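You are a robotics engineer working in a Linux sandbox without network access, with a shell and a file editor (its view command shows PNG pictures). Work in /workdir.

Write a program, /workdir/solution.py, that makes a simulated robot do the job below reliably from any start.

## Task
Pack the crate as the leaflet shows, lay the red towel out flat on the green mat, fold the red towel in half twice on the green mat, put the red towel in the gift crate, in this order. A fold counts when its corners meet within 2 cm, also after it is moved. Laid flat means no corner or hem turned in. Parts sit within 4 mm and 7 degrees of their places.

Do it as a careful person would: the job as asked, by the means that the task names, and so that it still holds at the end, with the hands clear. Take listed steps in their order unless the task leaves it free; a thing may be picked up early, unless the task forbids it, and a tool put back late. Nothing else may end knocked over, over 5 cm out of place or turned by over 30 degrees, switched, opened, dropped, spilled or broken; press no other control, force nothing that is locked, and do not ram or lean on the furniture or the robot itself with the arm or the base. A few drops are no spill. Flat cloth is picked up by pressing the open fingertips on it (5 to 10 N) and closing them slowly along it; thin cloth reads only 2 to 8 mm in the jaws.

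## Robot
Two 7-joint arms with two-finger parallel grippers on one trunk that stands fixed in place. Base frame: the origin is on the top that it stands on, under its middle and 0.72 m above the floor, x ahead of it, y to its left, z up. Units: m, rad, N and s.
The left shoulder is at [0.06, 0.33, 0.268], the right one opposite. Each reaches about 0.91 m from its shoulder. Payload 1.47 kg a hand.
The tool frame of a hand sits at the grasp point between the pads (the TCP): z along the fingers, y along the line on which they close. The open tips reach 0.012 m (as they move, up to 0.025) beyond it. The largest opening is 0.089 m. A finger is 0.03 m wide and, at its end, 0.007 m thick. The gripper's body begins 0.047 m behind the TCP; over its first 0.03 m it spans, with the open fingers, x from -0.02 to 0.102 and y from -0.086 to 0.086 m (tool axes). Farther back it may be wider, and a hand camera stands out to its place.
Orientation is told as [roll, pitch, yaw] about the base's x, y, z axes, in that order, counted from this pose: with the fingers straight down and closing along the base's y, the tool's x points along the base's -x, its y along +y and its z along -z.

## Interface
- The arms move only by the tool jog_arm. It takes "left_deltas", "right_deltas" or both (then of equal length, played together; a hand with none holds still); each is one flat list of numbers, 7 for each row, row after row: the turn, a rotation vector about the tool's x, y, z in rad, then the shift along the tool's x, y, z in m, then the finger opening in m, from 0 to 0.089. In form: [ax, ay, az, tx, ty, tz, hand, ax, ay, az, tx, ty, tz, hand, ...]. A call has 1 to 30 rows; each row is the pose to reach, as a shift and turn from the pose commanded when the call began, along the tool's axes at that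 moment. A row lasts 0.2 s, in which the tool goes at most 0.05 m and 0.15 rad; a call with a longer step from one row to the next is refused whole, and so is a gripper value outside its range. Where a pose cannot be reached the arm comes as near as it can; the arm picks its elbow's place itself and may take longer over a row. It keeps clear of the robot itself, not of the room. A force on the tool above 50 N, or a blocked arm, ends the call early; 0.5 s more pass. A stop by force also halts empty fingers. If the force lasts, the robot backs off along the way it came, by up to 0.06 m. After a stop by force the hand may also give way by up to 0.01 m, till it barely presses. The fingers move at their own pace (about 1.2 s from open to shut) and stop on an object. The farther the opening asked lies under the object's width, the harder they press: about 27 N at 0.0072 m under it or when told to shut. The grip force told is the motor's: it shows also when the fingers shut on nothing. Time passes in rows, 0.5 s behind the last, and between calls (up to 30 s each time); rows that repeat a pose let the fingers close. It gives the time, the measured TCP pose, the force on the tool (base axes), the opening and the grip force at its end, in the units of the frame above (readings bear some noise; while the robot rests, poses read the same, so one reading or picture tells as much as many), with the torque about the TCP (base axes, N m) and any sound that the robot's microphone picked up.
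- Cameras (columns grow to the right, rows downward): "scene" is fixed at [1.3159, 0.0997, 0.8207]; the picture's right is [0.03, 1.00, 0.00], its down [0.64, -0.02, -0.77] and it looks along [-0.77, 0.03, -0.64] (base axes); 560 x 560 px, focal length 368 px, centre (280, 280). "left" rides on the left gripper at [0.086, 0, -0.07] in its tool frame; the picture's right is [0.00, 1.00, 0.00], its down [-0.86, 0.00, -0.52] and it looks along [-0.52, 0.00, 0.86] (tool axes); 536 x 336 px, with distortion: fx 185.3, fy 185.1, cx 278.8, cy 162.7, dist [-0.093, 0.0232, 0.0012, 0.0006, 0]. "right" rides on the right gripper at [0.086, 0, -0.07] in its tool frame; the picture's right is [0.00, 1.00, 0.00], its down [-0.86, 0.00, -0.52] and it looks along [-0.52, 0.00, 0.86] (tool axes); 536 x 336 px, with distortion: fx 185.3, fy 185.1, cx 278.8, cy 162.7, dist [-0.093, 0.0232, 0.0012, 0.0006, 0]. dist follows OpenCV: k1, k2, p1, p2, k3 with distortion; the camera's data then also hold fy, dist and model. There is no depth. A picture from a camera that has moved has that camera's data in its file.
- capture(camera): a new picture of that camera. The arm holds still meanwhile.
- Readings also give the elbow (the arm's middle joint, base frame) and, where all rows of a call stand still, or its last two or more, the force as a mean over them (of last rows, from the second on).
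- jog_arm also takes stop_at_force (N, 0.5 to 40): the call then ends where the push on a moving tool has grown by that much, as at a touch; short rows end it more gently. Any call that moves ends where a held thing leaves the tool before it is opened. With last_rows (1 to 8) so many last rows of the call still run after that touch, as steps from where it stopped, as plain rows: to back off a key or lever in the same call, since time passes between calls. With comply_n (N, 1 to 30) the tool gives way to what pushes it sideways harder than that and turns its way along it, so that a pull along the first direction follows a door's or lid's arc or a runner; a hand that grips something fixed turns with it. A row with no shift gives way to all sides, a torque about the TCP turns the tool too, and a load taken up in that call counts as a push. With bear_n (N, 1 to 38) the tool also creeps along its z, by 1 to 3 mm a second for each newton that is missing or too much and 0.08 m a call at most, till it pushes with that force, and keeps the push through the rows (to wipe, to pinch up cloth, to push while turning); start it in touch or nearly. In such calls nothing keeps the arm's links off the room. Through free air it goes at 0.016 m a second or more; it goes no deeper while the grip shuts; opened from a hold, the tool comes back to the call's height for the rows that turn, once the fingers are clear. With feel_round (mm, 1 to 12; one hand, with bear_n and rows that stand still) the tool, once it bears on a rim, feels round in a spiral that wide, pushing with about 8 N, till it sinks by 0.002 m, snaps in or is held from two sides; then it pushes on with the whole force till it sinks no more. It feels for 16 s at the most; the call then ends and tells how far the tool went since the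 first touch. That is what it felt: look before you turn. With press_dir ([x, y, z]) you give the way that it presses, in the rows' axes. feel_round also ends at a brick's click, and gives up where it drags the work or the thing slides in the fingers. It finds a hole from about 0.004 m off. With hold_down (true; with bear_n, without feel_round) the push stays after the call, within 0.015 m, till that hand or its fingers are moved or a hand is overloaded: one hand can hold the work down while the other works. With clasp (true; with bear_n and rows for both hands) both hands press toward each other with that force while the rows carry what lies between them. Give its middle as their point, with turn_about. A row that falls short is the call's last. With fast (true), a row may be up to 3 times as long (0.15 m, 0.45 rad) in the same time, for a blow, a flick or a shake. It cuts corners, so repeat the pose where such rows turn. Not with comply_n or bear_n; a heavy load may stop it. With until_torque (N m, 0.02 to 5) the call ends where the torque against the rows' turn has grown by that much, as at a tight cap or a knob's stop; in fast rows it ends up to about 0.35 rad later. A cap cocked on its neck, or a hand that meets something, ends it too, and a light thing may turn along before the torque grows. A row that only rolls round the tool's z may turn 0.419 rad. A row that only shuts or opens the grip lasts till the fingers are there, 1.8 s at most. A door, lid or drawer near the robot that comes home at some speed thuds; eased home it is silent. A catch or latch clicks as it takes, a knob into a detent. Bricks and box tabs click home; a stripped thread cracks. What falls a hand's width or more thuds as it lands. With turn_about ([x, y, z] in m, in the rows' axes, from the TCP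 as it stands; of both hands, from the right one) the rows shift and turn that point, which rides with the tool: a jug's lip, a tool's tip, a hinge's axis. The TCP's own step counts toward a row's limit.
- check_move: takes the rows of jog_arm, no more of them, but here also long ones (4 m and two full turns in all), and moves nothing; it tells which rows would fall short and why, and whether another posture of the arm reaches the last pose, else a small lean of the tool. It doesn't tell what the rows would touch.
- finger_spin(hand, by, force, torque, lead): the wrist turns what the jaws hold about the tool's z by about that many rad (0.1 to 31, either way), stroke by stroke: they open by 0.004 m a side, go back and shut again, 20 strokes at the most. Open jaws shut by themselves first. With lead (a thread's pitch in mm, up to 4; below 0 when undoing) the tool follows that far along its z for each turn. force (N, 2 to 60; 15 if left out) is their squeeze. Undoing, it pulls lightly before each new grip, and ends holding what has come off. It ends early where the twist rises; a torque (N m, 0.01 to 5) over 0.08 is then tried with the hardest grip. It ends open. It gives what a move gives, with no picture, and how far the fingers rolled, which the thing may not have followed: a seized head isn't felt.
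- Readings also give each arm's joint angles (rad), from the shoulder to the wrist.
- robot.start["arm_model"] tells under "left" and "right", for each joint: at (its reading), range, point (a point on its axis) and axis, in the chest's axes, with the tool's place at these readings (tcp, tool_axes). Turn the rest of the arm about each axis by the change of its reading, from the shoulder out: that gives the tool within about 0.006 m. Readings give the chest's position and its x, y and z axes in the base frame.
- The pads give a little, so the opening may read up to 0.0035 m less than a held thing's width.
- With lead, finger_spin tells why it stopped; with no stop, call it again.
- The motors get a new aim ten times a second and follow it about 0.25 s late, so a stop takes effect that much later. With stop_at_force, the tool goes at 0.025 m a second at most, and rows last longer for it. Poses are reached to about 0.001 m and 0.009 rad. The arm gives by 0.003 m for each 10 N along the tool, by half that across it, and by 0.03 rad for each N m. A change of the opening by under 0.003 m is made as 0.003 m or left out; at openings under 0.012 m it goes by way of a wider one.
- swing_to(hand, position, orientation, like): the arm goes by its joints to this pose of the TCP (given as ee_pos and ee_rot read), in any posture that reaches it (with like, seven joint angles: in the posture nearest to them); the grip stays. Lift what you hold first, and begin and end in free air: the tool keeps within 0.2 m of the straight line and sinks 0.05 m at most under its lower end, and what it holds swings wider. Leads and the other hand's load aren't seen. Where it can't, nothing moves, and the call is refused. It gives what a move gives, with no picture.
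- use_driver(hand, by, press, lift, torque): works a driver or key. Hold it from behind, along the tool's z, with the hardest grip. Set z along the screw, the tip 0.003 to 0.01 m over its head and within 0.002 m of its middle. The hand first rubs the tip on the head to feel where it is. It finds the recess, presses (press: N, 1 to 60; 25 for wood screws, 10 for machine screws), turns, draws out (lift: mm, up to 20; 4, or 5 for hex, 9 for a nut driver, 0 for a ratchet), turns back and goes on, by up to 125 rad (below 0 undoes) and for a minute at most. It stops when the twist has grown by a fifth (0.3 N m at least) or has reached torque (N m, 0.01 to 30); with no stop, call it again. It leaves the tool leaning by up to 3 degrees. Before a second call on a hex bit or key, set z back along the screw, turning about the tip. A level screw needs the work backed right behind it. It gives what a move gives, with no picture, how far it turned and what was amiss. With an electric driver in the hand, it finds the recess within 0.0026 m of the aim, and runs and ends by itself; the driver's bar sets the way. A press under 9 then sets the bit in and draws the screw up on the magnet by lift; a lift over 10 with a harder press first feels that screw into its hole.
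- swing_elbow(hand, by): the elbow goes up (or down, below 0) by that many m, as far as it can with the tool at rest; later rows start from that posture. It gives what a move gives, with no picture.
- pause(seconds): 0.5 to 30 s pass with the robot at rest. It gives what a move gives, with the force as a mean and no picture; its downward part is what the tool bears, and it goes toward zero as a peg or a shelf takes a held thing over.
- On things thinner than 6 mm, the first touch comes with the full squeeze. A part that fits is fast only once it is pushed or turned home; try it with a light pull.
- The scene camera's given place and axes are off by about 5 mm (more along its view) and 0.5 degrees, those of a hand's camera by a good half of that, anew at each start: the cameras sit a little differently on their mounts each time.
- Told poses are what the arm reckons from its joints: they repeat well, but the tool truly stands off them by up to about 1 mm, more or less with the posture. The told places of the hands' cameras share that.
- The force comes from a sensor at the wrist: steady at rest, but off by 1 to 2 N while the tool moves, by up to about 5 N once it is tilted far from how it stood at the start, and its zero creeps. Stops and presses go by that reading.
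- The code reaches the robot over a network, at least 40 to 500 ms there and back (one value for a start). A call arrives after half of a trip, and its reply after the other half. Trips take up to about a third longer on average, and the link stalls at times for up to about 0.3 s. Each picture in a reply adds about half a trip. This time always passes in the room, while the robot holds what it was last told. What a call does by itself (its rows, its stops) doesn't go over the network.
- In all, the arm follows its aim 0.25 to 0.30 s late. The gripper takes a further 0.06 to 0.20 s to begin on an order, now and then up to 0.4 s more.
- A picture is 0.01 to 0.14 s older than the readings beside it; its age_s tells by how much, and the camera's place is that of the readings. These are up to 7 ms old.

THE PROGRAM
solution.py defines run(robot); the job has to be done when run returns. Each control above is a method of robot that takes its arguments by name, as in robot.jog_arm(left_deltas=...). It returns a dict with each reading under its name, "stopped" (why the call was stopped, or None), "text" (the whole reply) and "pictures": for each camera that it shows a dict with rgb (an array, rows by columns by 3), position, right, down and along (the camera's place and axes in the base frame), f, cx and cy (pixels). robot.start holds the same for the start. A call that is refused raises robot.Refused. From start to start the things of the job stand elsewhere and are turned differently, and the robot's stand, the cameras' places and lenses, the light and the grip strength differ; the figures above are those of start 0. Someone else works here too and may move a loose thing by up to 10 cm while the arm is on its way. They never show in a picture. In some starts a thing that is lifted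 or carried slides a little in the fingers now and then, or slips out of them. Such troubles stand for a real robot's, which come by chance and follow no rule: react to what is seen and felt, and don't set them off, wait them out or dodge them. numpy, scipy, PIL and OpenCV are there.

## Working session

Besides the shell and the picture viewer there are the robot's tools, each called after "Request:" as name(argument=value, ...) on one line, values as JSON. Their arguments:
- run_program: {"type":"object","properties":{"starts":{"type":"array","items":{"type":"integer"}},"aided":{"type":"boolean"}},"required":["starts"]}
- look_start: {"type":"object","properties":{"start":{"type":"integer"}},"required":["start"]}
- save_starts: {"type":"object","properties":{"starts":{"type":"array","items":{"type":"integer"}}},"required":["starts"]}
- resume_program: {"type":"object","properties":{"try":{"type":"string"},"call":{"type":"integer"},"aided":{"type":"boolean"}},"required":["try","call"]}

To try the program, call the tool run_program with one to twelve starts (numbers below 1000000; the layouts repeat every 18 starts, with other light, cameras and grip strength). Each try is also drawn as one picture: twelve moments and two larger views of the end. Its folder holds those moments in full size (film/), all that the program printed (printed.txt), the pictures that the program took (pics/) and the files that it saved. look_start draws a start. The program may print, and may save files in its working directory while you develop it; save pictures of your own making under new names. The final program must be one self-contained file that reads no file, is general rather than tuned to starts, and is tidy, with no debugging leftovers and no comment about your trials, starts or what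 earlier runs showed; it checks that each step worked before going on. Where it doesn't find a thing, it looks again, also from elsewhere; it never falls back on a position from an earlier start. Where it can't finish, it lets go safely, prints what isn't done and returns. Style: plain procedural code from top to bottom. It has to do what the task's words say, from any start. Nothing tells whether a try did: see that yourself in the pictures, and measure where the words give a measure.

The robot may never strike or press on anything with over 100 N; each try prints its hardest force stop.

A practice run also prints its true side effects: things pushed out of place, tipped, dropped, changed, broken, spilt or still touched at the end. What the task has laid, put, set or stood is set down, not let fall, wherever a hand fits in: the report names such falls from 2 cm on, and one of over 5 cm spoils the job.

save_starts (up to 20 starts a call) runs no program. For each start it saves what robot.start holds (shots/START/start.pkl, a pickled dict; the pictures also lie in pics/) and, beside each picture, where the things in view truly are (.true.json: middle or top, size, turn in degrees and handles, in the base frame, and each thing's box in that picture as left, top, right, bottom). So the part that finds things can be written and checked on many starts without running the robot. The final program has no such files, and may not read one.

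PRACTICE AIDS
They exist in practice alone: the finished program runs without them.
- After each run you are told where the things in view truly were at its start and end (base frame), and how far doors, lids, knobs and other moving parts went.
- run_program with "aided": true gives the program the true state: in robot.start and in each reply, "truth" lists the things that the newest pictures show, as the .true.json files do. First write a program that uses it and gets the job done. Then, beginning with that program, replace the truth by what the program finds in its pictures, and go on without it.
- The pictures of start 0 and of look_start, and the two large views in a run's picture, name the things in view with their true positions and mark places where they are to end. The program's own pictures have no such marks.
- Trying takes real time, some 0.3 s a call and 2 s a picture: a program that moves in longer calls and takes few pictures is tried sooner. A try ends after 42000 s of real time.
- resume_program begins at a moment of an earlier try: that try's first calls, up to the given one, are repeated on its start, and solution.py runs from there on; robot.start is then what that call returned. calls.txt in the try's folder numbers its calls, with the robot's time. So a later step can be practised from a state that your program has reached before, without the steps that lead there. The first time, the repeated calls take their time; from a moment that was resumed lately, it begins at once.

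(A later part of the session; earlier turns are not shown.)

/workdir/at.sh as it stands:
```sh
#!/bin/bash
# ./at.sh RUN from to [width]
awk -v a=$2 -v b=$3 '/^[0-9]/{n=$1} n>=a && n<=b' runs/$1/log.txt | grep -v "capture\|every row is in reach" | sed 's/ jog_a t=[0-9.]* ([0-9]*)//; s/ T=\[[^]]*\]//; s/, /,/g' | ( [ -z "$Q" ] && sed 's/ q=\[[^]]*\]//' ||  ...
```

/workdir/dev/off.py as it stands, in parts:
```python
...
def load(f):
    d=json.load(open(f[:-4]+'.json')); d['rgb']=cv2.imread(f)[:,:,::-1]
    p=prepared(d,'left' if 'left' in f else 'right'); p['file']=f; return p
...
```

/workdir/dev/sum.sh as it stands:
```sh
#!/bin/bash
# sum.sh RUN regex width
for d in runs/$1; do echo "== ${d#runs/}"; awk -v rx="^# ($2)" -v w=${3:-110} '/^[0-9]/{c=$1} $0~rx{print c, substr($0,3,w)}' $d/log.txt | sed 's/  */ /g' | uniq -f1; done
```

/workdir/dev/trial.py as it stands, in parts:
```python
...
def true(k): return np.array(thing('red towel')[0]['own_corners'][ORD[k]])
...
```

```bash
cd /workdir && Q=1 ./at.sh 141_start1028 466 490 210 | cut -c1-210; echo; Q=1 ./at.sh 141_start1036 298 307 190;  echo; Q=1 ./at.sh 141_start1036 362 368 190; echo; ./at.sh 141_start1034 521 548 150
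```

```text
466 l n=1 p=[0.3642,0.5743,0.4311] r=[-0.004,0.002,-2.051] F=[-0.5,-0.1,-0.4] w=0.0132 g=21.5 q=[-0.49,-0.24,-0.15,1.7,-0.04,1.68,0.45]  ['hardest press of base,trunk or arm so far: 50 N']
467 l n=1 p=[0.3639,0.5839,0.4311] r=[-0.004,0.0,-2.051] F=[-0.4,0.1,-1.0] w=0.0132 g=21.4 q=[-0.5,-0.22,-0.16,1.69,-0.04,1.68,0.43]  ['hardest press of base,trunk or arm so far: 50 N']
468 l n=1 p=[0.3624,0.5945,0.4312] r=[-0.004,0.002,-2.051] F=[0.0,-0.5,-1.0] w=0.0132 g=21.1 q=[-0.51,-0.2,-0.18,1.67,-0.04,1.68,0.41]  ['hardest press of base,trunk or arm so far: 50 N']
469 l n=1 p=[0.3618,0.604,0.4317] r=[-0.004,0.002,-2.051] F=[0.0,-0.2,-0.4] w=0.0132 g=20.8 q=[-0.51,-0.18,-0.19,1.65,-0.04,1.68,0.39]  ['hardest press of base,trunk or arm so far: 50 N']
470 l n=1 p=[0.3616,0.614,0.4314] r=[-0.004,0.0,-2.051] F=[-0.4,-0.9,-0.9] w=0.0132 g=20.9 q=[-0.52,-0.16,-0.2,1.62,-0.04,1.68,0.37]  ['hardest press of base,trunk or arm so far: 50 N']
471 l n=1 p=[0.3614,0.6234,0.4311] r=[-0.004,0.0,-2.051] F=[-0.2,-1.6,-0.8] w=0.0132 g=21.1 q=[-0.52,-0.14,-0.22,1.6,-0.04,1.68,0.35]  ['hardest press of base,trunk or arm so far: 50 N']
# taut 0.44 ('(0,159,222) (-207,-66,406) (-33,16,243) (117,211,425)',0.24,0.441)
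472 l n=6 p=[0.3245,0.6633,0.3545] r=[0.0,-0.005,-1.709] F=[0.4,-0.8,-0.4] w=0.0132 g=21.5 q=[-0.6,-0.18,-0.27,1.86,-0.04,1.46,0.57]  ['hardest press of base,trunk or arm so far: 50 N']
472 r n=6 p=[0.4862,0.2576,0.3506] r=[0.649,0.017,-0.658] F=[-0.6,-0.3,-0.2] w=0.0117 g=21.7 q=[0.56,0.45,0.5,1.42,-0.34,0.69,-1.34]  ['hardest press of base,trunk or arm so far: 50 N']
473 l n=5 p=[0.3239,0.6631,0.2549] r=[0.0,-0.005,-1.709] F=[0.0,-0.8,-0.6] w=0.0132 g=21.9 q=[-0.6,-0.17,-0.28,2.14,-0.05,1.17,0.57]  ['hardest press of base,trunk or arm so far: 50 N']
473 r n=5 p=[0.4873,0.2604,0.2514] r=[0.501,0.017,-0.658] F=[-0.4,-0.1,-0.3] w=0.0117 g=21.8 q=[0.6,0.6,0.46,1.4,-0.38,0.71,-1.32]  ['hardest press of base,trunk or arm so far: 50 N']
474 l n=7 p=[0.2232,0.6192,0.17] r=[0.0,0.002,-1.707] F=[-0.4,-0.9,-0.5] w=0.0132 g=21.5 q=[-0.7,-0.42,-0.35,2.61,-0.18,0.94,0.52]  ['hardest press of base,trunk or arm so far: 50 N']
474 r n=7 p=[0.3922,0.2238,0.1693] r=[0.052,0.006,-0.658] F=[-0.4,0.6,-0.2] w=0.0117 g=22.4 q=[0.7,0.67,0.48,1.36,-0.32,1.14,-1.28]  ['hardest press of base,trunk or arm so far: 50 N']
475 l n=6 p=[0.1219,0.5756,0.1599] r=[-0.002,0.002,-1.707] F=[0.0,-0.2,-0.6] w=0.0132 g=21.5 q=[-0.9,-0.78,-0.42,2.84,-0.34,1.06,0.39]  ['hardest press of base,trunk or arm so far: 50 N']
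475 r n=6 p=[0.2917,0.1813,0.159] r=[0.003,0.002,-0.658] F=[-0.2,0.8,-0.3] w=0.0117 g=22.1 q=[0.67,0.42,0.55,1.76,-0.25,1.02,-1.17]  ['hardest press of base,trunk or arm so far: 50 N']
476 swing t=930.3 (3) l n=0 p=[0.1223,0.5757,0.1598] r=[-0.002,0.0,-1.707] F=[-0.1,-0.1,-0.7] w=0.0132 g=21.5 q=[-1.0,-0.75,-0.33,2.84,-0.26,1.04,0.33] {'by': 0.3} ['left hand out of reach,approached as far as 
477 pause t=931.8 (4) l n=0 p=[0.1223,0.5758,0.1599] r=[-0.002,0.0,-1.707] F=[-0.2,-0.1,-0.7] w=0.0132 g=21.2 q=[-1.0,-0.75,-0.33,2.84,-0.26,1.04,0.33] {'seconds': 1.0} ['hardest press of base,trunk or arm so f
477 pause t=931.8 (4) r n=0 p=[0.2919,0.1815,0.1589] r=[0.003,0.002,-0.659] F=[-0.3,0.8,-0.4] w=0.0117 g=22.2 q=[0.67,0.42,0.55,1.76,-0.25,1.03,-1.17] {'seconds': 1.0} ['hardest press of base,trunk or arm so fa
478 l n=11 p=[0.1216,0.5767,0.0669] r=[0.004,-0.007,-1.71] F=[-1.1,-3.9,6.3] w=0.0132 g=21.9 q=[-0.99,-0.46,-0.42,2.98,-0.31,0.62,0.31]  ['hardest press of base,trunk or arm so far: 50 N','stops so far: 1,the h
478 r n=11 p=[0.2917,0.1811,0.054] r=[0.003,0.002,-0.659] F=[-0.3,1.1,-0.8] w=0.0117 g=22.1 q=[0.71,0.58,0.48,1.84,-0.36,0.8,-1.1]  ['hardest press of base,trunk or arm so far: 50 N','stops so far: 1,the hardes
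# TROUBLE the towel could not be carried on ('(110,80,6) (-142,-135,30) (20,-24,1) (248,14,61)',0.36,0.077)
479 r n=1 p=[0.2912,0.181,0.0531] r=[0.002,0.002,-0.659] F=[-0.3,0.3,-0.3] w=0.0396 g=0.0 q=[0.71,0.59,0.48,1.84,-0.37,0.8,-1.1]  ['hardest press of base,trunk or arm so far: 50 N','stops so far: 1,the hardest 
480 r n=3 p=[0.2912,0.1801,0.1235] r=[0.003,0.002,-0.659] F=[-0.4,0.1,-0.7] w=0.0396 g=0.1 q=[0.67,0.46,0.54,1.81,-0.29,0.94,-1.14]  ['hardest press of base,trunk or arm so far: 50 N','stops so far: 1,the harde
481 l n=1 p=[0.1216,0.5766,0.0668] r=[0.003,-0.005,-1.709] F=[-0.5,0.2,-0.4] w=0.0405 g=0.0 q=[-0.99,-0.46,-0.42,2.98,-0.31,0.62,0.32]  ['hardest press of base,trunk or arm so far: 50 N','stops so far: 1,the ha
482 l n=3 p=[0.1214,0.5768,0.1365] r=[0.003,-0.003,-1.709] F=[-0.4,0.0,-0.6] w=0.0405 g=0.0 q=[-1.0,-0.7,-0.35,2.88,-0.27,0.95,0.32]  ['hardest press of base,trunk or arm so far: 50 N','stops so far: 1,the hard
483 r n=16 p=[0.3889,0.0459,0.3396] r=[0.002,0.0,-2.293] F=[-0.2,0.0,-0.5] w=0.0396 g=0.0 q=[0.52,0.08,0.36,1.64,-0.03,1.44,0.02]  ['hardest press of base,trunk or arm so far: 50 N','stops so far: 1,the hardest
484 l n=1 p=[0.1226,0.5828,0.1363] r=[0.003,-0.005,-1.709] F=[0.1,0.2,-0.9] w=0.0405 g=0.0 q=[-0.99,-0.67,-0.36,2.87,-0.27,0.93,0.32]  ['hardest press of base,trunk or arm so far: 50 N','stops so far: 1,the har
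485 l n=11 p=[0.2654,0.3443,0.2736] r=[-0.007,0.201,-2.358] F=[0.0,0.3,-0.5] w=0.0888 g=0.0 q=[-0.36,-1.21,0.28,2.74,0.16,1.43,0.54]  ['hardest press of base,trunk or arm so far: 50 N','stops so far: 1,the hard
486 swing t=948.7 (1) l n=0 p=[0.2653,0.3442,0.2737] r=[-0.003,0.197,-2.355] F=[-0.1,0.1,-0.6] w=0.0888 g=0.2 q=[-0.09,-1.16,0.12,2.74,-0.03,1.42,0.76] {'by': 0.3} ['left hand out of reach,approached as far as 
487 pause t=950.2 (1) l n=0 p=[0.2653,0.3445,0.2739] r=[-0.005,0.197,-2.355] F=[-0.1,0.2,-0.6] w=0.0888 g=0.1 q=[-0.09,-1.16,0.12,2.74,-0.03,1.42,0.76] {'seconds': 1.0} ['hardest press of base,trunk or arm so f
487 pause t=950.2 (1) r n=0 p=[0.3887,0.0468,0.3395] r=[0.002,-0.002,-2.29] F=[-0.2,0.3,-0.3] w=0.0396 g=0.1 q=[0.52,0.08,0.36,1.63,-0.03,1.44,0.02] {'seconds': 1.0} ['hardest press of base,trunk or arm so far:
# map ('(110,81,6) (-114,-126,1) (21,-25,1) (232,17,49)',0.4,0.059)
# pair (-31,-177,2) (112,82,2) 1.0 0.48
# pair (-113,-132,2) (112,82,2) 0.71 0.58
# TROUBLE a hand would come too near its own base ('(110,81,6) (-114,-126,1) (21,-25,1) (232,17,49)',0.4,0.059)
489 r n=15 p=[0.379,-0.4144,0.3392] r=[-0.005,-0.002,2.88] F=[-0.2,0.3,-0.3] w=0.0396 g=0.0 q=[-0.04,-0.51,-0.17,2.19,-0.08,1.46,0.08]  ['hardest press of base,trunk or arm so far: 50 N','stops so far: 1,the ha
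490 l n=6 p=[0.2642,0.3447,0.4799] r=[0.0,0.197,-2.356] F=[-0.4,0.0,-0.4] w=0.0 g=22.4 q=[-0.14,-0.86,0.1,2.0,-0.06,1.85,0.7]  ['hardest press of base,trunk or arm so far: 50 N','stops so far: 1,the hardest at 

# map ('(-121,-215,11) (25,-61,15) (-30,-47,1) (-151,-227,32)',0.27,0.056)
# pair (-176,-132,2) (96,12,2) 0.69 0.64
299 r n=1 p=[0.2232,0.1243,0.0383] r=[0.0,0.0,-1.658] F=[0.7,-0.5,0.1] w=0.04 g=0.1 q=[0.79,0.39,0.44,2.19,-0.28,0.62,-0.06]  
300 r n=3 p=[0.223,0.1245,0.1073] r=[0.0,0.0,-1.658] F=[0.6,-0.6,0.4] w=0.04 g=0.0 q=[0.74,0.24,0.5,2.16,-0.16,0.78,-0.14]  
301 r n=9 p=[0.3889,0.0454,0.3401] r=[0.0,0.007,-2.288] F=[0.7,-0.7,0.8] w=0.04 g=0.0 q=[0.52,0.07,0.35,1.64,-0.02,1.43,0.02]  
302 l n=2 p=[0.3159,0.3784,0.2746] r=[0.0,0.196,-2.358] F=[0.0,-0.4,0.4] w=0.0888 g=0.1 q=[-0.4,-0.96,0.23,2.67,0.09,1.25,0.51]  
303 l n=2 p=[0.2651,0.344,0.2739] r=[0.002,0.202,-2.36] F=[-0.2,-0.4,0.6] w=0.0888 g=0.0 q=[-0.32,-1.22,0.26,2.74,0.13,1.43,0.57]  
304 swing t=656.6 (1) l n=0 p=[0.2652,0.3439,0.2739] r=[0.002,0.199,-2.36] F=[0.0,-0.3,0.5] w=0.0888 g=0.2 q=[-0.22,-1.19,0.19,2.74,0.06,1.42,0.65] {'by': 0.3} ['left hand out of reach,appro
305 pause t=658.4 (1) l n=0 p=[0.2651,0.3439,0.274] r=[0.002,0.199,-2.36] F=[-0.4,-0.3,0.5] w=0.0888 g=0.0 q=[-0.22,-1.19,0.19,2.74,0.06,1.42,0.65] {'seconds': 1.0} 
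305 pause t=658.4 (1) r n=0 p=[0.3888,0.0461,0.3394] r=[0.002,0.005,-2.287] F=[0.8,-0.5,-0.1] w=0.04 g=0.1 q=[0.52,0.07,0.35,1.64,-0.03,1.43,0.02] {'seconds': 1.0} 
# map ('(-116,-218,2) (26,-62,15) (-30,-47,1) (-140,-243,32)',0.31,0.054)
# pair (-176,-132,2) (100,11,2) 0.89 0.47
# TROUBLE a hand would come too near its own base ('(-116,-218,2) (26,-62,15) (-30,-47,1) (-140,-243,32)',0.31,0.054)
307 r n=15 p=[0.3792,-0.4154,0.3388] r=[-0.002,0.0,2.881] F=[0.7,-0.7,0.5] w=0.04 g=0.0 q=[0.0,-0.51,-0.2,2.19,-0.1,1.46,0.1]  

362 l n=2 p=[0.1863,0.558,0.1197] r=[-0.014,-0.046,-1.78] F=[-0.1,-0.5,0.2] w=0.0497 g=0.1 q=[-0.89,-0.56,-0.19,2.86,-0.13,0.88,0.4]  
363 r n=19 p=[0.3897,0.0465,0.34] r=[-0.002,0.004,-2.292] F=[0.4,-0.3,-0.2] w=0.0499 g=0.1 q=[0.71,0.07,0.15,1.63,-0.01,1.43,0.01]  
364 l n=10 p=[0.2648,0.3433,0.2744] r=[0.002,0.2,-2.356] F=[0.3,0.2,0.4] w=0.0883 g=0.1 q=[-0.38,-1.23,0.29,2.74,0.18,1.44,0.52]  
365 swing t=787.8 (1) l n=0 p=[0.2661,0.3438,0.2744] r=[0.004,0.196,-2.354] F=[-0.2,-0.1,0.6] w=0.0883 g=0.2 q=[-0.11,-1.17,0.13,2.74,-0.01,1.41,0.74] {'by': 0.3} ['left hand out of reach,ap
366 pause t=789.7 (1) l n=0 p=[0.266,0.3438,0.2745] r=[0.004,0.196,-2.354] F=[0.1,-0.1,0.4] w=0.0883 g=0.1 q=[-0.11,-1.17,0.13,2.74,-0.01,1.41,0.74] {'seconds': 1.0} 
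366 pause t=789.7 (1) r n=0 p=[0.3901,0.0465,0.3397] r=[0.0,0.004,-2.288] F=[0.3,-0.3,-0.2] w=0.0499 g=0.1 q=[0.71,0.08,0.15,1.63,-0.01,1.43,0.0] {'seconds': 1.0} 
# map ('(-116,-171,1) (79,-19,1) (194,2,1) (-102,-156,1)',0.34,0.051)
# spread (39,-98,0) [0.3709 0.1005] 0.922 [0.2096 0.1855 0.0238 0.004 ]
# pair (-132,-192,2) (201,4,2) 0.89 0.52
# pair (-132,-192,2) (137,8,2) 0.83 0.73
# pair (-156,-129,2) (201,4,2) 0.9 0.5
# TROUBLE a hand would come too near its own base ('(-116,-171,1) (79,-19,1) (194,2,1) (-102,-156,1)',0.34,0.051)
368 r n=15 p=[0.3798,-0.4143,0.3398] r=[-0.004,0.004,2.88] F=[0.6,0.0,-0.2] w=0.0499 g=0.0 q=[0.22,-0.55,-0.36,2.19,-0.18,1.47,0.19]  

# FOLD (389,53,0) [ 0.0033 -0.0018] 0.994 [0.1388 0.1354 0.0057 0.0045] ('(284,108,3) (1,-1,5) (-4,-6,11) (19,-3,16)',23,0.027)
# slide (280,100,8) [0.02  0.004] 0.93
# TROUBLE the corners of the towel no longer meet ('(280,102,11) (284,108,5) (284,108,3) (303,105,16)',0.26,0.027)
522 r n=1 p=[0.3795,-0.4145,0.3396] r=[-0.004,0.004,2.885] F=[-0.2,-0.4,-0.1] w=0.0396 g=0.0  
523 r n=3 p=[0.3788,-0.4145,0.4096] r=[-0.004,0.004,2.887] F=[-0.2,-0.2,0.2] w=0.0396 g=0.2  
524 r n=2 p=[0.3785,-0.4146,0.3398] r=[-0.004,0.002,2.885] F=[-0.2,-0.3,0.0] w=0.0396 g=0.0  
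525 l n=5 p=[0.0277,0.6519,0.1315] r=[0.004,0.398,-2.352] F=[0.4,0.4,0.6] w=0.0888 g=0.0  
# crate [  35.8821  659.9284 5501.271 ] 0.98
528 l n=6 p=[0.0548,0.6836,0.0681] r=[-0.003,0.002,-2.353] F=[0.5,0.4,1.2] w=0.0495 g=0.0  
529 l n=7 p=[0.0546,0.6831,0.0379] r=[-0.003,0.002,-2.353] F=[0.5,-0.2,0.3] w=0.0495 g=0.1 {'stop_at_force': 3.0} 
530 l n=16 p=[0.0546,0.6834,0.032] r=[-0.003,0.002,-2.353] F=[0.8,-0.4,2.2] w=0.0501 g=0.2 {'stop_at_force': 3.0} ["stopped in row 6 (left hand): the 
531 l n=11 p=[0.0549,0.6845,0.0336] r=[0.002,-0.002,-2.354] F=[0.6,-0.4,7.1] w=0.0123 g=1.4 {'bear_n': 6.5,'press_dir': [np.float64(-1.110223024625156
532 l n=1 p=[0.055,0.6828,0.0375] r=[0.004,-0.003,-2.354] F=[0.6,0.3,0.3] w=0.0117 g=0.1  
533 l n=1 p=[0.0553,0.6827,0.0384] r=[0.004,-0.003,-2.354] F=[0.7,0.2,0.4] w=0.0024 g=7.8  
534 l n=1 p=[0.0553,0.6827,0.0384] r=[0.004,-0.003,-2.354] F=[0.6,0.1,0.5] w=0.0072 g=0.0  
535 l n=1 p=[0.0553,0.6827,0.0384] r=[0.004,-0.003,-2.354] F=[0.5,0.2,0.7] w=0.0027 g=19.5  
536 l n=1 p=[0.0552,0.6828,0.0483] r=[0.004,-0.003,-2.354] F=[0.6,0.2,0.7] w=0.0027 g=19.0  
# gathered left (389,57,8) 0.0027 19.0
537 l n=1 p=[0.0552,0.6828,0.0482] r=[0.004,-0.003,-2.354] F=[0.5,0.3,0.5] w=0.0396 g=0.1  
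538 l n=3 p=[0.0551,0.6826,0.1185] r=[0.002,-0.003,-2.354] F=[0.6,0.5,0.7] w=0.0396 g=0.1  
539 l n=17 p=[0.2651,0.3423,0.2727] r=[-0.002,0.204,-2.354] F=[0.6,0.7,0.7] w=0.0888 g=0.1  
540 swing t=992.0 (1) l n=0 p=[0.2656,0.3427,0.2728] r=[0.0,0.203,-2.356] F=[0.6,0.2,0.6] w=0.0888 g=0.0 {'by': 0.3} ['left hand out of reach,approach
541 pause t=993.6 (1) l n=0 p=[0.2655,0.3426,0.2731] r=[-0.002,0.203,-2.356] F=[0.7,0.3,0.5] w=0.0888 g=0.3 {'seconds': 1.0} 
541 pause t=993.6 (1) r n=0 p=[0.3793,-0.4148,0.3401] r=[-0.004,0.004,2.885] F=[0.1,-0.1,0.2] w=0.0396 g=0.1 {'seconds': 1.0} 
# map ('(286,107,11) (289,113,5) (289,113,3) (325,112,17)',0.26,0.04)
# spread (403,58,0) [0.2007 0.1449] 0.966 [0.1396 0.127  0.0255 0.0162]
543 l n=4 p=[0.18,0.4275,0.2737] r=[0.003,0.196,-2.349] F=[0.7,0.0,0.7] w=0.0888 g=0.1  
544 swing t=997.0 (1) l n=0 p=[0.1801,0.4274,0.2739] r=[-0.002,0.196,-2.349] F=[0.3,0.3,0.8] w=0.0888 g=0.1 {'by': 0.3} ['left hand out of reach,appro
545 pause t=998.5 (1) l n=0 p=[0.1802,0.4274,0.2739] r=[-0.002,0.196,-2.349] F=[0.6,0.1,0.9] w=0.0888 g=0.0 {'seconds': 1.0} 
545 pause t=998.5 (1) r n=0 p=[0.3793,-0.4148,0.3401] r=[-0.004,0.004,2.885] F=[-0.1,-0.3,0.2] w=0.0396 g=0.0 {'seconds': 1.0} 
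# map ('(286,107,11) (289,113,5) (289,113,3) (325,112,17)',0.26,0.04)
# TROUBLE the left hand cannot reach the towel ('(286,107,11) (289,113,5) (289,113,3) (325,112,17)',0.26,0.04)
547 l n=3 p=[0.2623,0.4935,0.2746] r=[-0.002,0.196,-2.349] F=[0.3,0.6,0.7] w=0.0888 g=0.1  
548 l n=5 p=[0.2661,0.343,0.2747] r=[0.002,0.202,-2.353] F=[0.4,0.1,0.6] w=0.0888 g=0.1  
```

```bash
cd /workdir && for d in runs/1[34]*; do l=$(grep -m1 "hardest press of base" $d/log.txt 2>/dev/null | cut -c1-200); [ -n "$l" ] && echo "$d $l $(grep -o 'arm so far: [0-9]* N' $d/log.txt | tail -1)"; done; n=$(grep -m1 "hardest press of base" runs/141_start1028/log.txt | cut -d' ' -f1); Q=1 ./at.sh 141_start1028 $((n-7)) $((n+1)) 200
```

```text
runs/140_start1030 258 jog_a t=527.0 (17) r n=16 p=[0.4455, 0.2616, 0.0212] r=[0.016, -0.012, -0.213] F=[-1.1, 0.2, 1.1] T=[0.0, -0.04, -0.05] w=0.0747 g=0.7 q=[0.72, 1.19, 0.59, 0.91, -0.6, 1.16, -1.71] {'stop_at_force arm so far: 52 N
runs/141_start1028 255 jog_a t=520.9 (15) r n=16 p=[0.442, 0.2697, 0.0204] r=[0.009, -0.011, -0.105] F=[-0.5, 0.5, 0.5] T=[0.0, 0.03, -0.01] w=0.0747 g=0.1 q=[0.81, 1.2, 0.45, 0.84, -0.46, 1.17, -1.87] {'stop_at_force': arm so far: 50 N
248 l n=1 p=[0.2357,0.5332,0.0326] r=[-0.002,0.0,-1.15] F=[0.0,0.5,-0.3] w=0.0123 g=1.4 q=[-0.9,-0.22,0.04,2.96,0.02,0.4,1.12]  
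249 l n=1 p=[0.2359,0.5336,0.0331] r=[0.0,0.0,-1.15] F=[0.5,0.6,0.4] w=0.0048 g=4.4 q=[-0.9,-0.22,0.04,2.96,0.03,0.4,1.12]  
250 l n=1 p=[0.2359,0.5335,0.033] r=[0.0,0.0,-1.15] F=[0.3,0.4,-0.3] w=0.0096 g=0.2 q=[-0.9,-0.22,0.04,2.96,0.03,0.4,1.12]  
251 l n=1 p=[0.2364,0.5336,0.0337] r=[0.0,-0.002,-1.15] F=[0.6,0.2,0.5] w=0.0036 g=27.1 q=[-0.89,-0.22,0.04,2.96,0.03,0.4,1.12]  
252 l n=1 p=[0.2359,0.5328,0.0432] r=[0.0,-0.002,-1.15] F=[-0.1,0.3,-0.6] w=0.0036 g=27.9 q=[-0.89,-0.26,0.04,2.96,0.03,0.45,1.12]  
# gathered left (154,78,2) 0.0036 27.9
253 r n=14 p=[0.4374,0.2685,0.0887] r=[0.0,0.002,-0.103] F=[0.0,-0.2,-0.5] w=0.0747 g=0.1 q=[0.81,1.11,0.48,0.8,-0.44,1.31,-1.88]  
254 r n=12 p=[0.4373,0.2687,0.0356] r=[0.002,0.0,-0.101] F=[0.1,0.0,-0.2] w=0.0747 g=0.1 q=[0.8,1.17,0.46,0.85,-0.46,1.2,-1.87] {'stop_at_force': 3.0} ['the right forearm leant on something,up to 14 N
255 r n=16 p=[0.442,0.2697,0.0204] r=[0.009,-0.011,-0.105] F=[-0.5,0.5,0.5] w=0.0747 g=0.1 q=[0.81,1.2,0.45,0.84,-0.46,1.17,-1.87] {'stop_at_force': 3.0} ['the right forearm leant on something,up to 5
256 r n=15 p=[0.4363,0.2677,0.0278] r=[0.0,0.0,-0.108] F=[2.4,-0.8,6.7] w=0.0129 g=2.3 q=[0.8,1.17,0.46,0.87,-0.46,1.19,-1.86] {'bear_n': 6.5,'press_dir': [np.float64(-1.1102230246251565e-15),np.float
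```

```bash
cd /workdir && grep -H "leant" runs/1[1-4]*/log.txt | sed 's/ T=\[[^]]*\]//; s/ F=\[[^]]*\]//; s/, /,/g; s/runs.//; s/.log.txt//; s/{[^}]*}//' | cut -c1-230 | head -20; python - <<'E'
import json,glob,numpy as np
for s in range(18):
    for f in glob.glob(f'/workdir/shots/{s}/pics/*scene.true.json'):
        for t in json.load(open(f))['things']:
            if 'leaflet' in t['name']: print(s,{k:v for k,v in t.items() if k!='box'})
E
```

```text
115_start200:340 jog_a t=643.8 (10) r n=16 p=[0.4312,0.2696,0.0208] r=[0.0,0.0,-0.213] w=0.0748 g=0.0 q=[0.82,1.17,0.42,0.88,-0.42,1.16,-1.76]  ['the right forearm leant on something,up to 7 N','stops so far: 1,the hardest at 50 N
115_start200:341 jog_a t=649.0 (20) r n=15 p=[0.4299,0.2696,0.0283] r=[0.0,0.0,-0.206] w=0.0132 g=2.6 q=[0.82,1.15,0.42,0.89,-0.42,1.17,-1.76]  ['the right forearm leant on something,up to 7 N','stops so far: 1,the hardest at 50 N
140_start1026:299 jog_a t=698.7 (1) l n=3 p=[0.2802,0.1467,0.1654] r=[-0.011,-1.007,1.349] w=0.0664 g=0.0 q=[0.72,0.12,0.45,2.28,-0.56,1.66,-0.38]  ['the left wrist leant on something,up to 20 N','stops so far: 1','stopped in row 
140_start1030:257 jog_a t=523.1 (10) r n=12 p=[0.4404,0.2603,0.0357] r=[0.007,-0.002,-0.208] w=0.0747 g=0.0 q=[0.72,1.16,0.61,0.92,-0.6,1.2,-1.71]  ['the right forearm leant on something,up to 19 N']
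140_start1030:258 jog_a t=527.0 (17) r n=16 p=[0.4455,0.2616,0.0212] r=[0.016,-0.012,-0.213] w=0.0747 g=0.7 q=[0.72,1.19,0.59,0.91,-0.6,1.16,-1.71]  ['the right forearm leant on something,up to 51 N','hardest press of base,trunk o
140_start1030:259 jog_a t=532.4 (23) r n=15 p=[0.4393,0.2589,0.028] r=[0.0,0.002,-0.206] w=0.0123 g=2.1 q=[0.72,1.17,0.6,0.92,-0.59,1.19,-1.71]  ['the right forearm leant on something,up to 52 N','hardest press of base,trunk or ar
140_start1030:260 jog_a t=533.3 (4) r n=1 p=[0.4394,0.2568,0.0285] r=[-0.008,0.005,-0.21] w=0.0117 g=0.1 q=[0.72,1.17,0.6,0.92,-0.59,1.2,-1.71]  ['the right forearm leant on something,up to 26 N','hardest press of base,trunk or ar
140_start1030:261 jog_a t=538.9 (25) r n=1 p=[0.4398,0.2577,0.0299] r=[-0.011,0.005,-0.213] w=0.0027 g=5.4 q=[0.72,1.18,0.6,0.9,-0.58,1.21,-1.72]  ['the right forearm leant on something,up to 33 N','hardest press of base,trunk or 
140_start1030:262 jog_a t=540.0 (4) r n=1 p=[0.4367,0.2593,0.0297] r=[-0.005,0.009,-0.202] w=0.0075 g=0.0 q=[0.72,1.17,0.6,0.92,-0.58,1.2,-1.72]  ['the right forearm leant on something,up to 33 N','hardest press of base,trunk or a
140_start1030:263 jog_a t=541.2 (5) r n=1 p=[0.4384,0.2582,0.0297] r=[-0.009,0.009,-0.206] w=0.0024 g=19.7 q=[0.72,1.18,0.6,0.91,-0.58,1.21,-1.72]  ['the right forearm leant on something,up to 32 N','hardest press of base,trunk or
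140_start1030:264 jog_a t=542.1 (4) r n=1 p=[0.4379,0.2573,0.0365] r=[-0.012,0.012,-0.206] w=0.0024 g=20.0 q=[0.72,1.16,0.6,0.9,-0.58,1.23,-1.72]  ['the right forearm leant on something,up to 32 N','hardest press of base,trunk or 
140_start1030:265 jog_a t=543.9 (7) l n=6 p=[0.2622,0.5514,0.1997] r=[0.002,0.0,-1.775] w=0.012 g=28.3 q=[-0.62,-0.58,-0.2,2.64,-0.12,1.08,0.64]  ['the right forearm leant on something,up to 18 N','hardest press of base,trunk or a
140_start1030:265 jog_a t=543.9 (7) r n=6 p=[0.4194,0.2341,0.1936] r=[-0.01,0.016,-0.206] w=0.0024 g=19.6 q=[0.67,0.88,0.67,0.97,-0.49,1.44,-1.73]  ['the right forearm leant on something,up to 18 N','hardest press of base,trunk or
141_start1028:254 jog_a t=517.1 (12) r n=12 p=[0.4373,0.2687,0.0356] r=[0.002,0.0,-0.101] w=0.0747 g=0.1 q=[0.8,1.17,0.46,0.85,-0.46,1.2,-1.87]  ['the right forearm leant on something,up to 14 N']
141_start1028:255 jog_a t=520.9 (15) r n=16 p=[0.442,0.2697,0.0204] r=[0.009,-0.011,-0.105] w=0.0747 g=0.1 q=[0.81,1.2,0.45,0.84,-0.46,1.17,-1.87]  ['the right forearm leant on something,up to 50 N','hardest press of base,trunk or
141_start1028:256 jog_a t=525.6 (21) r n=15 p=[0.4363,0.2677,0.0278] r=[0.0,0.0,-0.108] w=0.0129 g=2.3 q=[0.8,1.17,0.46,0.87,-0.46,1.19,-1.86]  ['the right forearm leant on something,up to 50 N','hardest press of base,trunk or arm
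141_start1028:257 jog_a t=526.4 (3) r n=1 p=[0.4342,0.2668,0.0278] r=[-0.005,0.004,-0.108] w=0.012 g=0.2 q=[0.8,1.17,0.46,0.87,-0.46,1.19,-1.86]  ['the right forearm leant on something,up to 15 N','hardest press of base,trunk or a
141_start1028:258 jog_a t=532.0 (22) r n=1 p=[0.4354,0.2657,0.0274] r=[-0.011,0.007,-0.11] w=0.0027 g=3.0 q=[0.8,1.17,0.46,0.86,-0.45,1.2,-1.86]  ['the right forearm leant on something,up to 18 N','hardest press of base,trunk or a
141_start1028:259 jog_a t=533.0 (4) r n=1 p=[0.4341,0.2668,0.0276] r=[-0.005,0.005,-0.105] w=0.0072 g=0.1 q=[0.8,1.17,0.46,0.87,-0.45,1.19,-1.86]  ['the right forearm leant on something,up to 18 N','hardest press of base,trunk or 
141_start1028:260 jog_a t=534.2 (4) r n=1 p=[0.4361,0.2649,0.0275] r=[-0.01,0.007,-0.108] w=0.0021 g=21.3 q=[0.8,1.18,0.46,0.85,-0.45,1.2,-1.86]  ['the right forearm leant on something,up to 20 N','hardest press of base,trunk or a
0 {'name': 'gift crate leaflet', 'centre': [0.383, -0.143, 0.133], 'size': [0.42, 0.193, 0.265], 'yaw': 133.0, 'tilt': 0, 'foot_top_z': [0.0, 0.265]}
1 {'name': 'gift crate leaflet', 'centre': [0.364, -0.171, 0.133], 'size': [0.42, 0.193, 0.265], 'yaw': 135.0, 'tilt': 0, 'foot_top_z': [0.0, 0.265]}
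2 {'name': 'gift crate leaflet', 'centre': [0.38, -0.133, 0.133], 'size': [0.42, 0.193, 0.265], 'yaw': 132.0, 'tilt': 0, 'foot_top_z': [0.0, 0.265]}
3 {'name': 'gift crate leaflet', 'centre': [0.363, -0.118, 0.133], 'size': [0.42, 0.193, 0.265], 'yaw': 138.0, 'tilt': 0, 'foot_top_z': [0.0, 0.265]}
4 {'name': 'gift crate leaflet', 'centre': [0.378, -0.112, 0.133], 'size': [0.42, 0.193, 0.265], 'yaw': 135.0, 'tilt': 0, 'foot_top_z': [0.0, 0.265]}
5 {'name': 'gift crate leaflet', 'centre': [0.391, -0.132, 0.133], 'size': [0.42, 0.193, 0.265], 'yaw': 136.0, 'tilt': 0, 'foot_top_z': [0.0, 0.265]}
6 {'name': 'gift crate leaflet', 'centre': [0.354, -0.123, 0.133], 'size': [0.42, 0.193, 0.265], 'yaw': 142.0, 'tilt': 0, 'foot_top_z': [0.0, 0.265]}
7 {'name': 'gift crate leaflet', 'centre': [0.432, -0.325, 0.136], 'size': [0.42, 0.193, 0.265], 'yaw': 89.0, 'tilt': 2, 'foot_top_z': [0.0, 0.272]}
8 {'name': 'gift crate leaflet', 'centre': [0.374, -0.138, 0.133], 'size': [0.42, 0.193, 0.265], 'yaw': 139.0, 'tilt': 0, 'foot_top_z': [0.0, 0.265]}
9 {'name': 'gift crate leaflet', 'centre': [0.344, -0.117, 0.133], 'size': [0.42, 0.193, 0.265], 'yaw': 139.0, 'tilt': 0, 'foot_top_z': [0.0, 0.265]}
10 {'name': 'gift crate leaflet', 'centre': [0.331, -0.102, 0.133], 'size': [0.42, 0.193, 0.265], 'yaw': 136.0, 'tilt': 0, 'foot_top_z': [0.0, 0.265]}
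12 {'name': 'gift crate leaflet', 'centre': [0.379, -0.135, 0.133], 'size': [0.42, 0.193, 0.265], 'yaw': 139.0, 'tilt': 0, 'foot_top_z': [0.0, 0.265]}
13 {'name': 'gift crate leaflet', 'centre': [0.409, -0.148, 0.133], 'size': [0.42, 0.193, 0.265], 'yaw': 136.0, 'tilt': 0, 'foot_top_z': [0.0, 0.265]}
15 {'name': 'gift crate leaflet', 'centre': [0.378, -0.153, 0.133], 'size': [0.42, 0.193, 0.265], 'yaw': 140.0, 'tilt': 0, 'foot_top_z': [0.0, 0.265]}
16 {'name': 'gift crate leaflet', 'centre': [0.41, -0.147, 0.133], 'size': [0.42, 0.193, 0.265], 'yaw': 136.0, 'tilt': 0, 'foot_top_z': [0.0, 0.265]}
17 {'name': 'gift crate leaflet', 'centre': [0.383, -0.15, 0.133], 'size': [0.42, 0.193, 0.265], 'yaw': 137.0, 'tilt': 0, 'foot_top_z': [0.0, 0.265]}
```

View /workdir/runs/141_start1028/pics/000_scene.png

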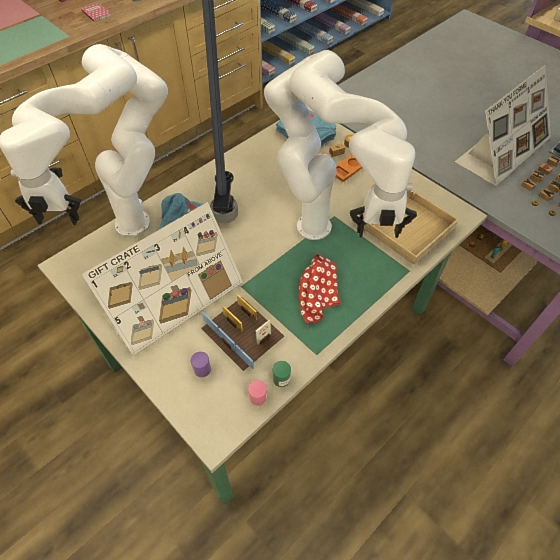

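```bash
cd /workdir/dev && cat t6.py && python t6.py 141_start1033 141_start1069; cd ..; dev/sum.sh 141_start1069 'lowest|pair|TROUBLE|smoothed|gathered|taut' 130
```

```text
from off import *
rows=[]
for run in sys.argv[1:]:
    N=noted(run,r'^# map',1); ims=[]; last=None
    for l,call,fs in N:
        C=np.array([[int(x) for x in m] for m in re.findall(r'\((-?\d+),(-?\d+),(-?\d+)\)',l)])
        if last is not None and call-last<=4: last=call; continue
        last=call
        p=load(fs[-1]); hu,hv=0.27,0.24; u=np.linspace(hu,-hu,260); v=np.linspace(hv,-hv,231)
        P=on_mat(0,0,0.002)+u[None,:,None]*way(1,0)+v[:,None,None]*way(0,1); uv=project(p,P).astype(np.float32)
        im=cv2.remap(cv2.imread(fs[-1]),uv[...,0],uv[...,1],cv2.INTER_CUBIC)
        for c in C: cv2.circle(im,(int((hu-c[0]/1e3)/2/hu*260),int((hv-c[1]/1e3)/2/hv*231)),3,(255,0,0),-1)
        cv2.putText(im,f'{run[-4:]} {call}',(3,14),0,0.5,(0,0,0),2); ims.append(im)
    ims+=[ims[0]*0]*(-len(ims)%6)
    rows+=[np.hstack(ims[i:i+6]) for i in range(0,len(ims),6)]
cv2.imwrite('/workdir/viz/a.png',np.vstack(rows))
== 141_start1069
364 gathered left (127,-35,2) 0.0099 26.5
376 lowest (20,-30,442) 0.366600597581779 ('(93,-74,446) (55,-106,790) (105,-128,679) (16,-31,421)', 0.11, 0.83)
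394 taut 0.417 ('(-116,-104,151) (218,-101,317) (91,-135,258) (-253,-101,386)', 0.19, 0.411)
404 pair (-152,29,2) (176,-151,2) 0.94 0.31
409 smoothed left (191,-168,2) ('(-86,-22,5) (234,-203,14) (51,-248,-2) (-256,-176,45)', 0.51, 0.086)
416 pair (-110,-73,2) (200,47,2) 0.75 0.81
416 pair (-110,-73,2) (164,75,2) 0.64 1.0
416 pair (-132,-11,2) (200,47,2) 0.92 0.42
416 pair (-132,-11,2) (164,75,2) 0.7 0.7
421 smoothed left (236,45,2) ('(-54,-23,1) (181,78,1) (139,-19,1) (5,-134,1)', 0.51, 0.035)
434 gathered left (-49,32,2) 0.0026 28.1
444 lowest (130,-113,453) 0.4202862310320094 ('(53,-50,844) (43,-88,483) (118,-118,445) (80,-22,715)', 0.1, 0.879)
451 taut 0.359 ('(152,-82,326) (-88,-111,174) (-237,-102,390) (101,-88,247)', 0.17, 0.407)
466 pair (-116,11,2) (164,-183,2) 0.7 0.66
476 gathered left (-110,-6,2) 0.0023 27.5
488 lowest (86,-82,433) 0.40056975072178364 ('(111,-27,464) (68,-88,843) (12,-15,594) (117,-167,448)', 0.13, 0.846)
501 lowest (78,-71,432) 0.402211590124453 ('(109,-23,464) (69,-88,843) (12,-15,595) (118,-168,447)', 0.13, 0.846)
516 lowest (81,-71,431) 0.4030288342139959 ('(109,-23,464) (69,-88,843) (12,-15,595) (117,-168,446)', 0.13, 0.846)
520 TROUBLE the hanging corner was missed ('(107,-24,464) (69,-88,843) (11,-16,595) (118,-163,444)', 0.13, 0.846)
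540 gathered left (-123,-41,2) 0.0023 21.8
550 lowest (90,-57,410) 0.4566207574287108 ('(-16,-127,665) (101,-43,398) (63,-66,470) (49,-60,862)', 0.13, 0.865)
563 lowest (93,-53,408) 0.4594506381464772 ('(-12,-130,664) (100,-42,397) (62,-68,470) (49,-60,862)', 0.13, 0.865)
576 lowest (93,-56,409) 0.45806209254824265 ('(-13,-130,664) (100,-42,397) (62,-68,470) (49,-60,862)', 0.14, 0.865)
582 TROUBLE the hanging corner was missed ('(-22,-122,664) (106,-37,398) (68,-64,470) (49,-60,862)', 0.14, 0.865)
593 pair (-194,-41,2) (176,39,2) 0.79 0.42
593 pair (-172,57,2) (176,39,2) 0.74 0.42
598 smoothed left (190,51,2) ('(63,122,2) (-93,20,1) (-125,3,18) (234,51,3)', 0.52, 0.029)
611 gathered left (-113,-87,2) 0.0026 19.4
624 lowest (81,-105,448) 0.30133539754930616 ('(61,-46,429) (81,-104,712) (11,-75,760) (86,-72,441)', 0.08, 0.797)
642 taut 0.369 ('(-197,-59,178) (20,-104,382) (89,-105,407) (-236,-100,346)', 0.2, 0.41)
652 pair (-254,-3,2) (40,-205,2) 0.56 0.79
652 pair (-254,-3,2) (104,-143,2) 0.62 0.75
652 pair (-194,9,2) (120,-187,2) 0.52 0.94
652 pair (-235,-175,2) (120,-187,2) 0.69 0.71
652 pair (-235,-175,2) (104,-143,2) 0.8 0.73
657 pair (-246,-195,2) (122,-187,2) 0.83 0.73
657 pair (-246,-195,2) (106,-143,2) 0.77 0.87
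657 pair (-256,-125,2) (122,-187,2) 0.77 0.8
657 pair (-256,-125,2) (106,-143,2) 0.78 0.88
657 pair (-254,-5,2) (40,-205,2) 0.56 0.79
657 pair (-194,7,2) (40,-205,2) 0.55 1.03
657 pair (-194,7,2) (122,-187,2) 0.51 0.93
666 gathered left (-232,-183,2) 0.0 22.3
672 gathered left (-226,-178,2) 0.0033 27.8
683 lowest (28,-105,464) 0.40546319933131736 ('(69,-46,720) (23,-113,464) (50,-45,523) (94,-47,890)', 0.12, 0.894)
696 taut 0.386 ('(93,-105,235) (-231,-100,352) (-84,-105,125) (149,-60,320)', 0.16, 0.377)
704 pair (-114,51,2) (168,-145,2) 0.93 0.52
709 pair (-172,-205,2) (106,-41,2) 1.0 0.44
709 pair (-114,51,2) (168,-143,2) 0.93 0.53
714 smoothed left (136,-23,2) ('(104,-41,1) (-240,-189,9) (-113,51,1) (73,-155,29)', 0.6, 0.038)
716 pair (-114,51,2) (168,-145,2) 0.93 0.54
727 gathered left (99,-58,2) 0.0026 27.6
739 lowest (44,-18,408) 0.3508851020998685 ('(58,-78,764) (41,-27,408) (44,-115,553) (149,-113,606)', 0.14, 0.767)
749 taut 0.32 ('(81,-100,349) (-231,-101,370) (-41,-164,273) (122,-64,235)', 0.22, 0.404)
761 pair (-235,-175,2) (134,-49,2) 0.59 0.78
777 gathered left (161,-80,2) 0.002 20.5
788 lowest (8,-57,406) 0.469539853771652 ('(97,-48,624) (9,-53,396) (86,-103,489) (75,-94,862)', 0.14, 0.869)
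```

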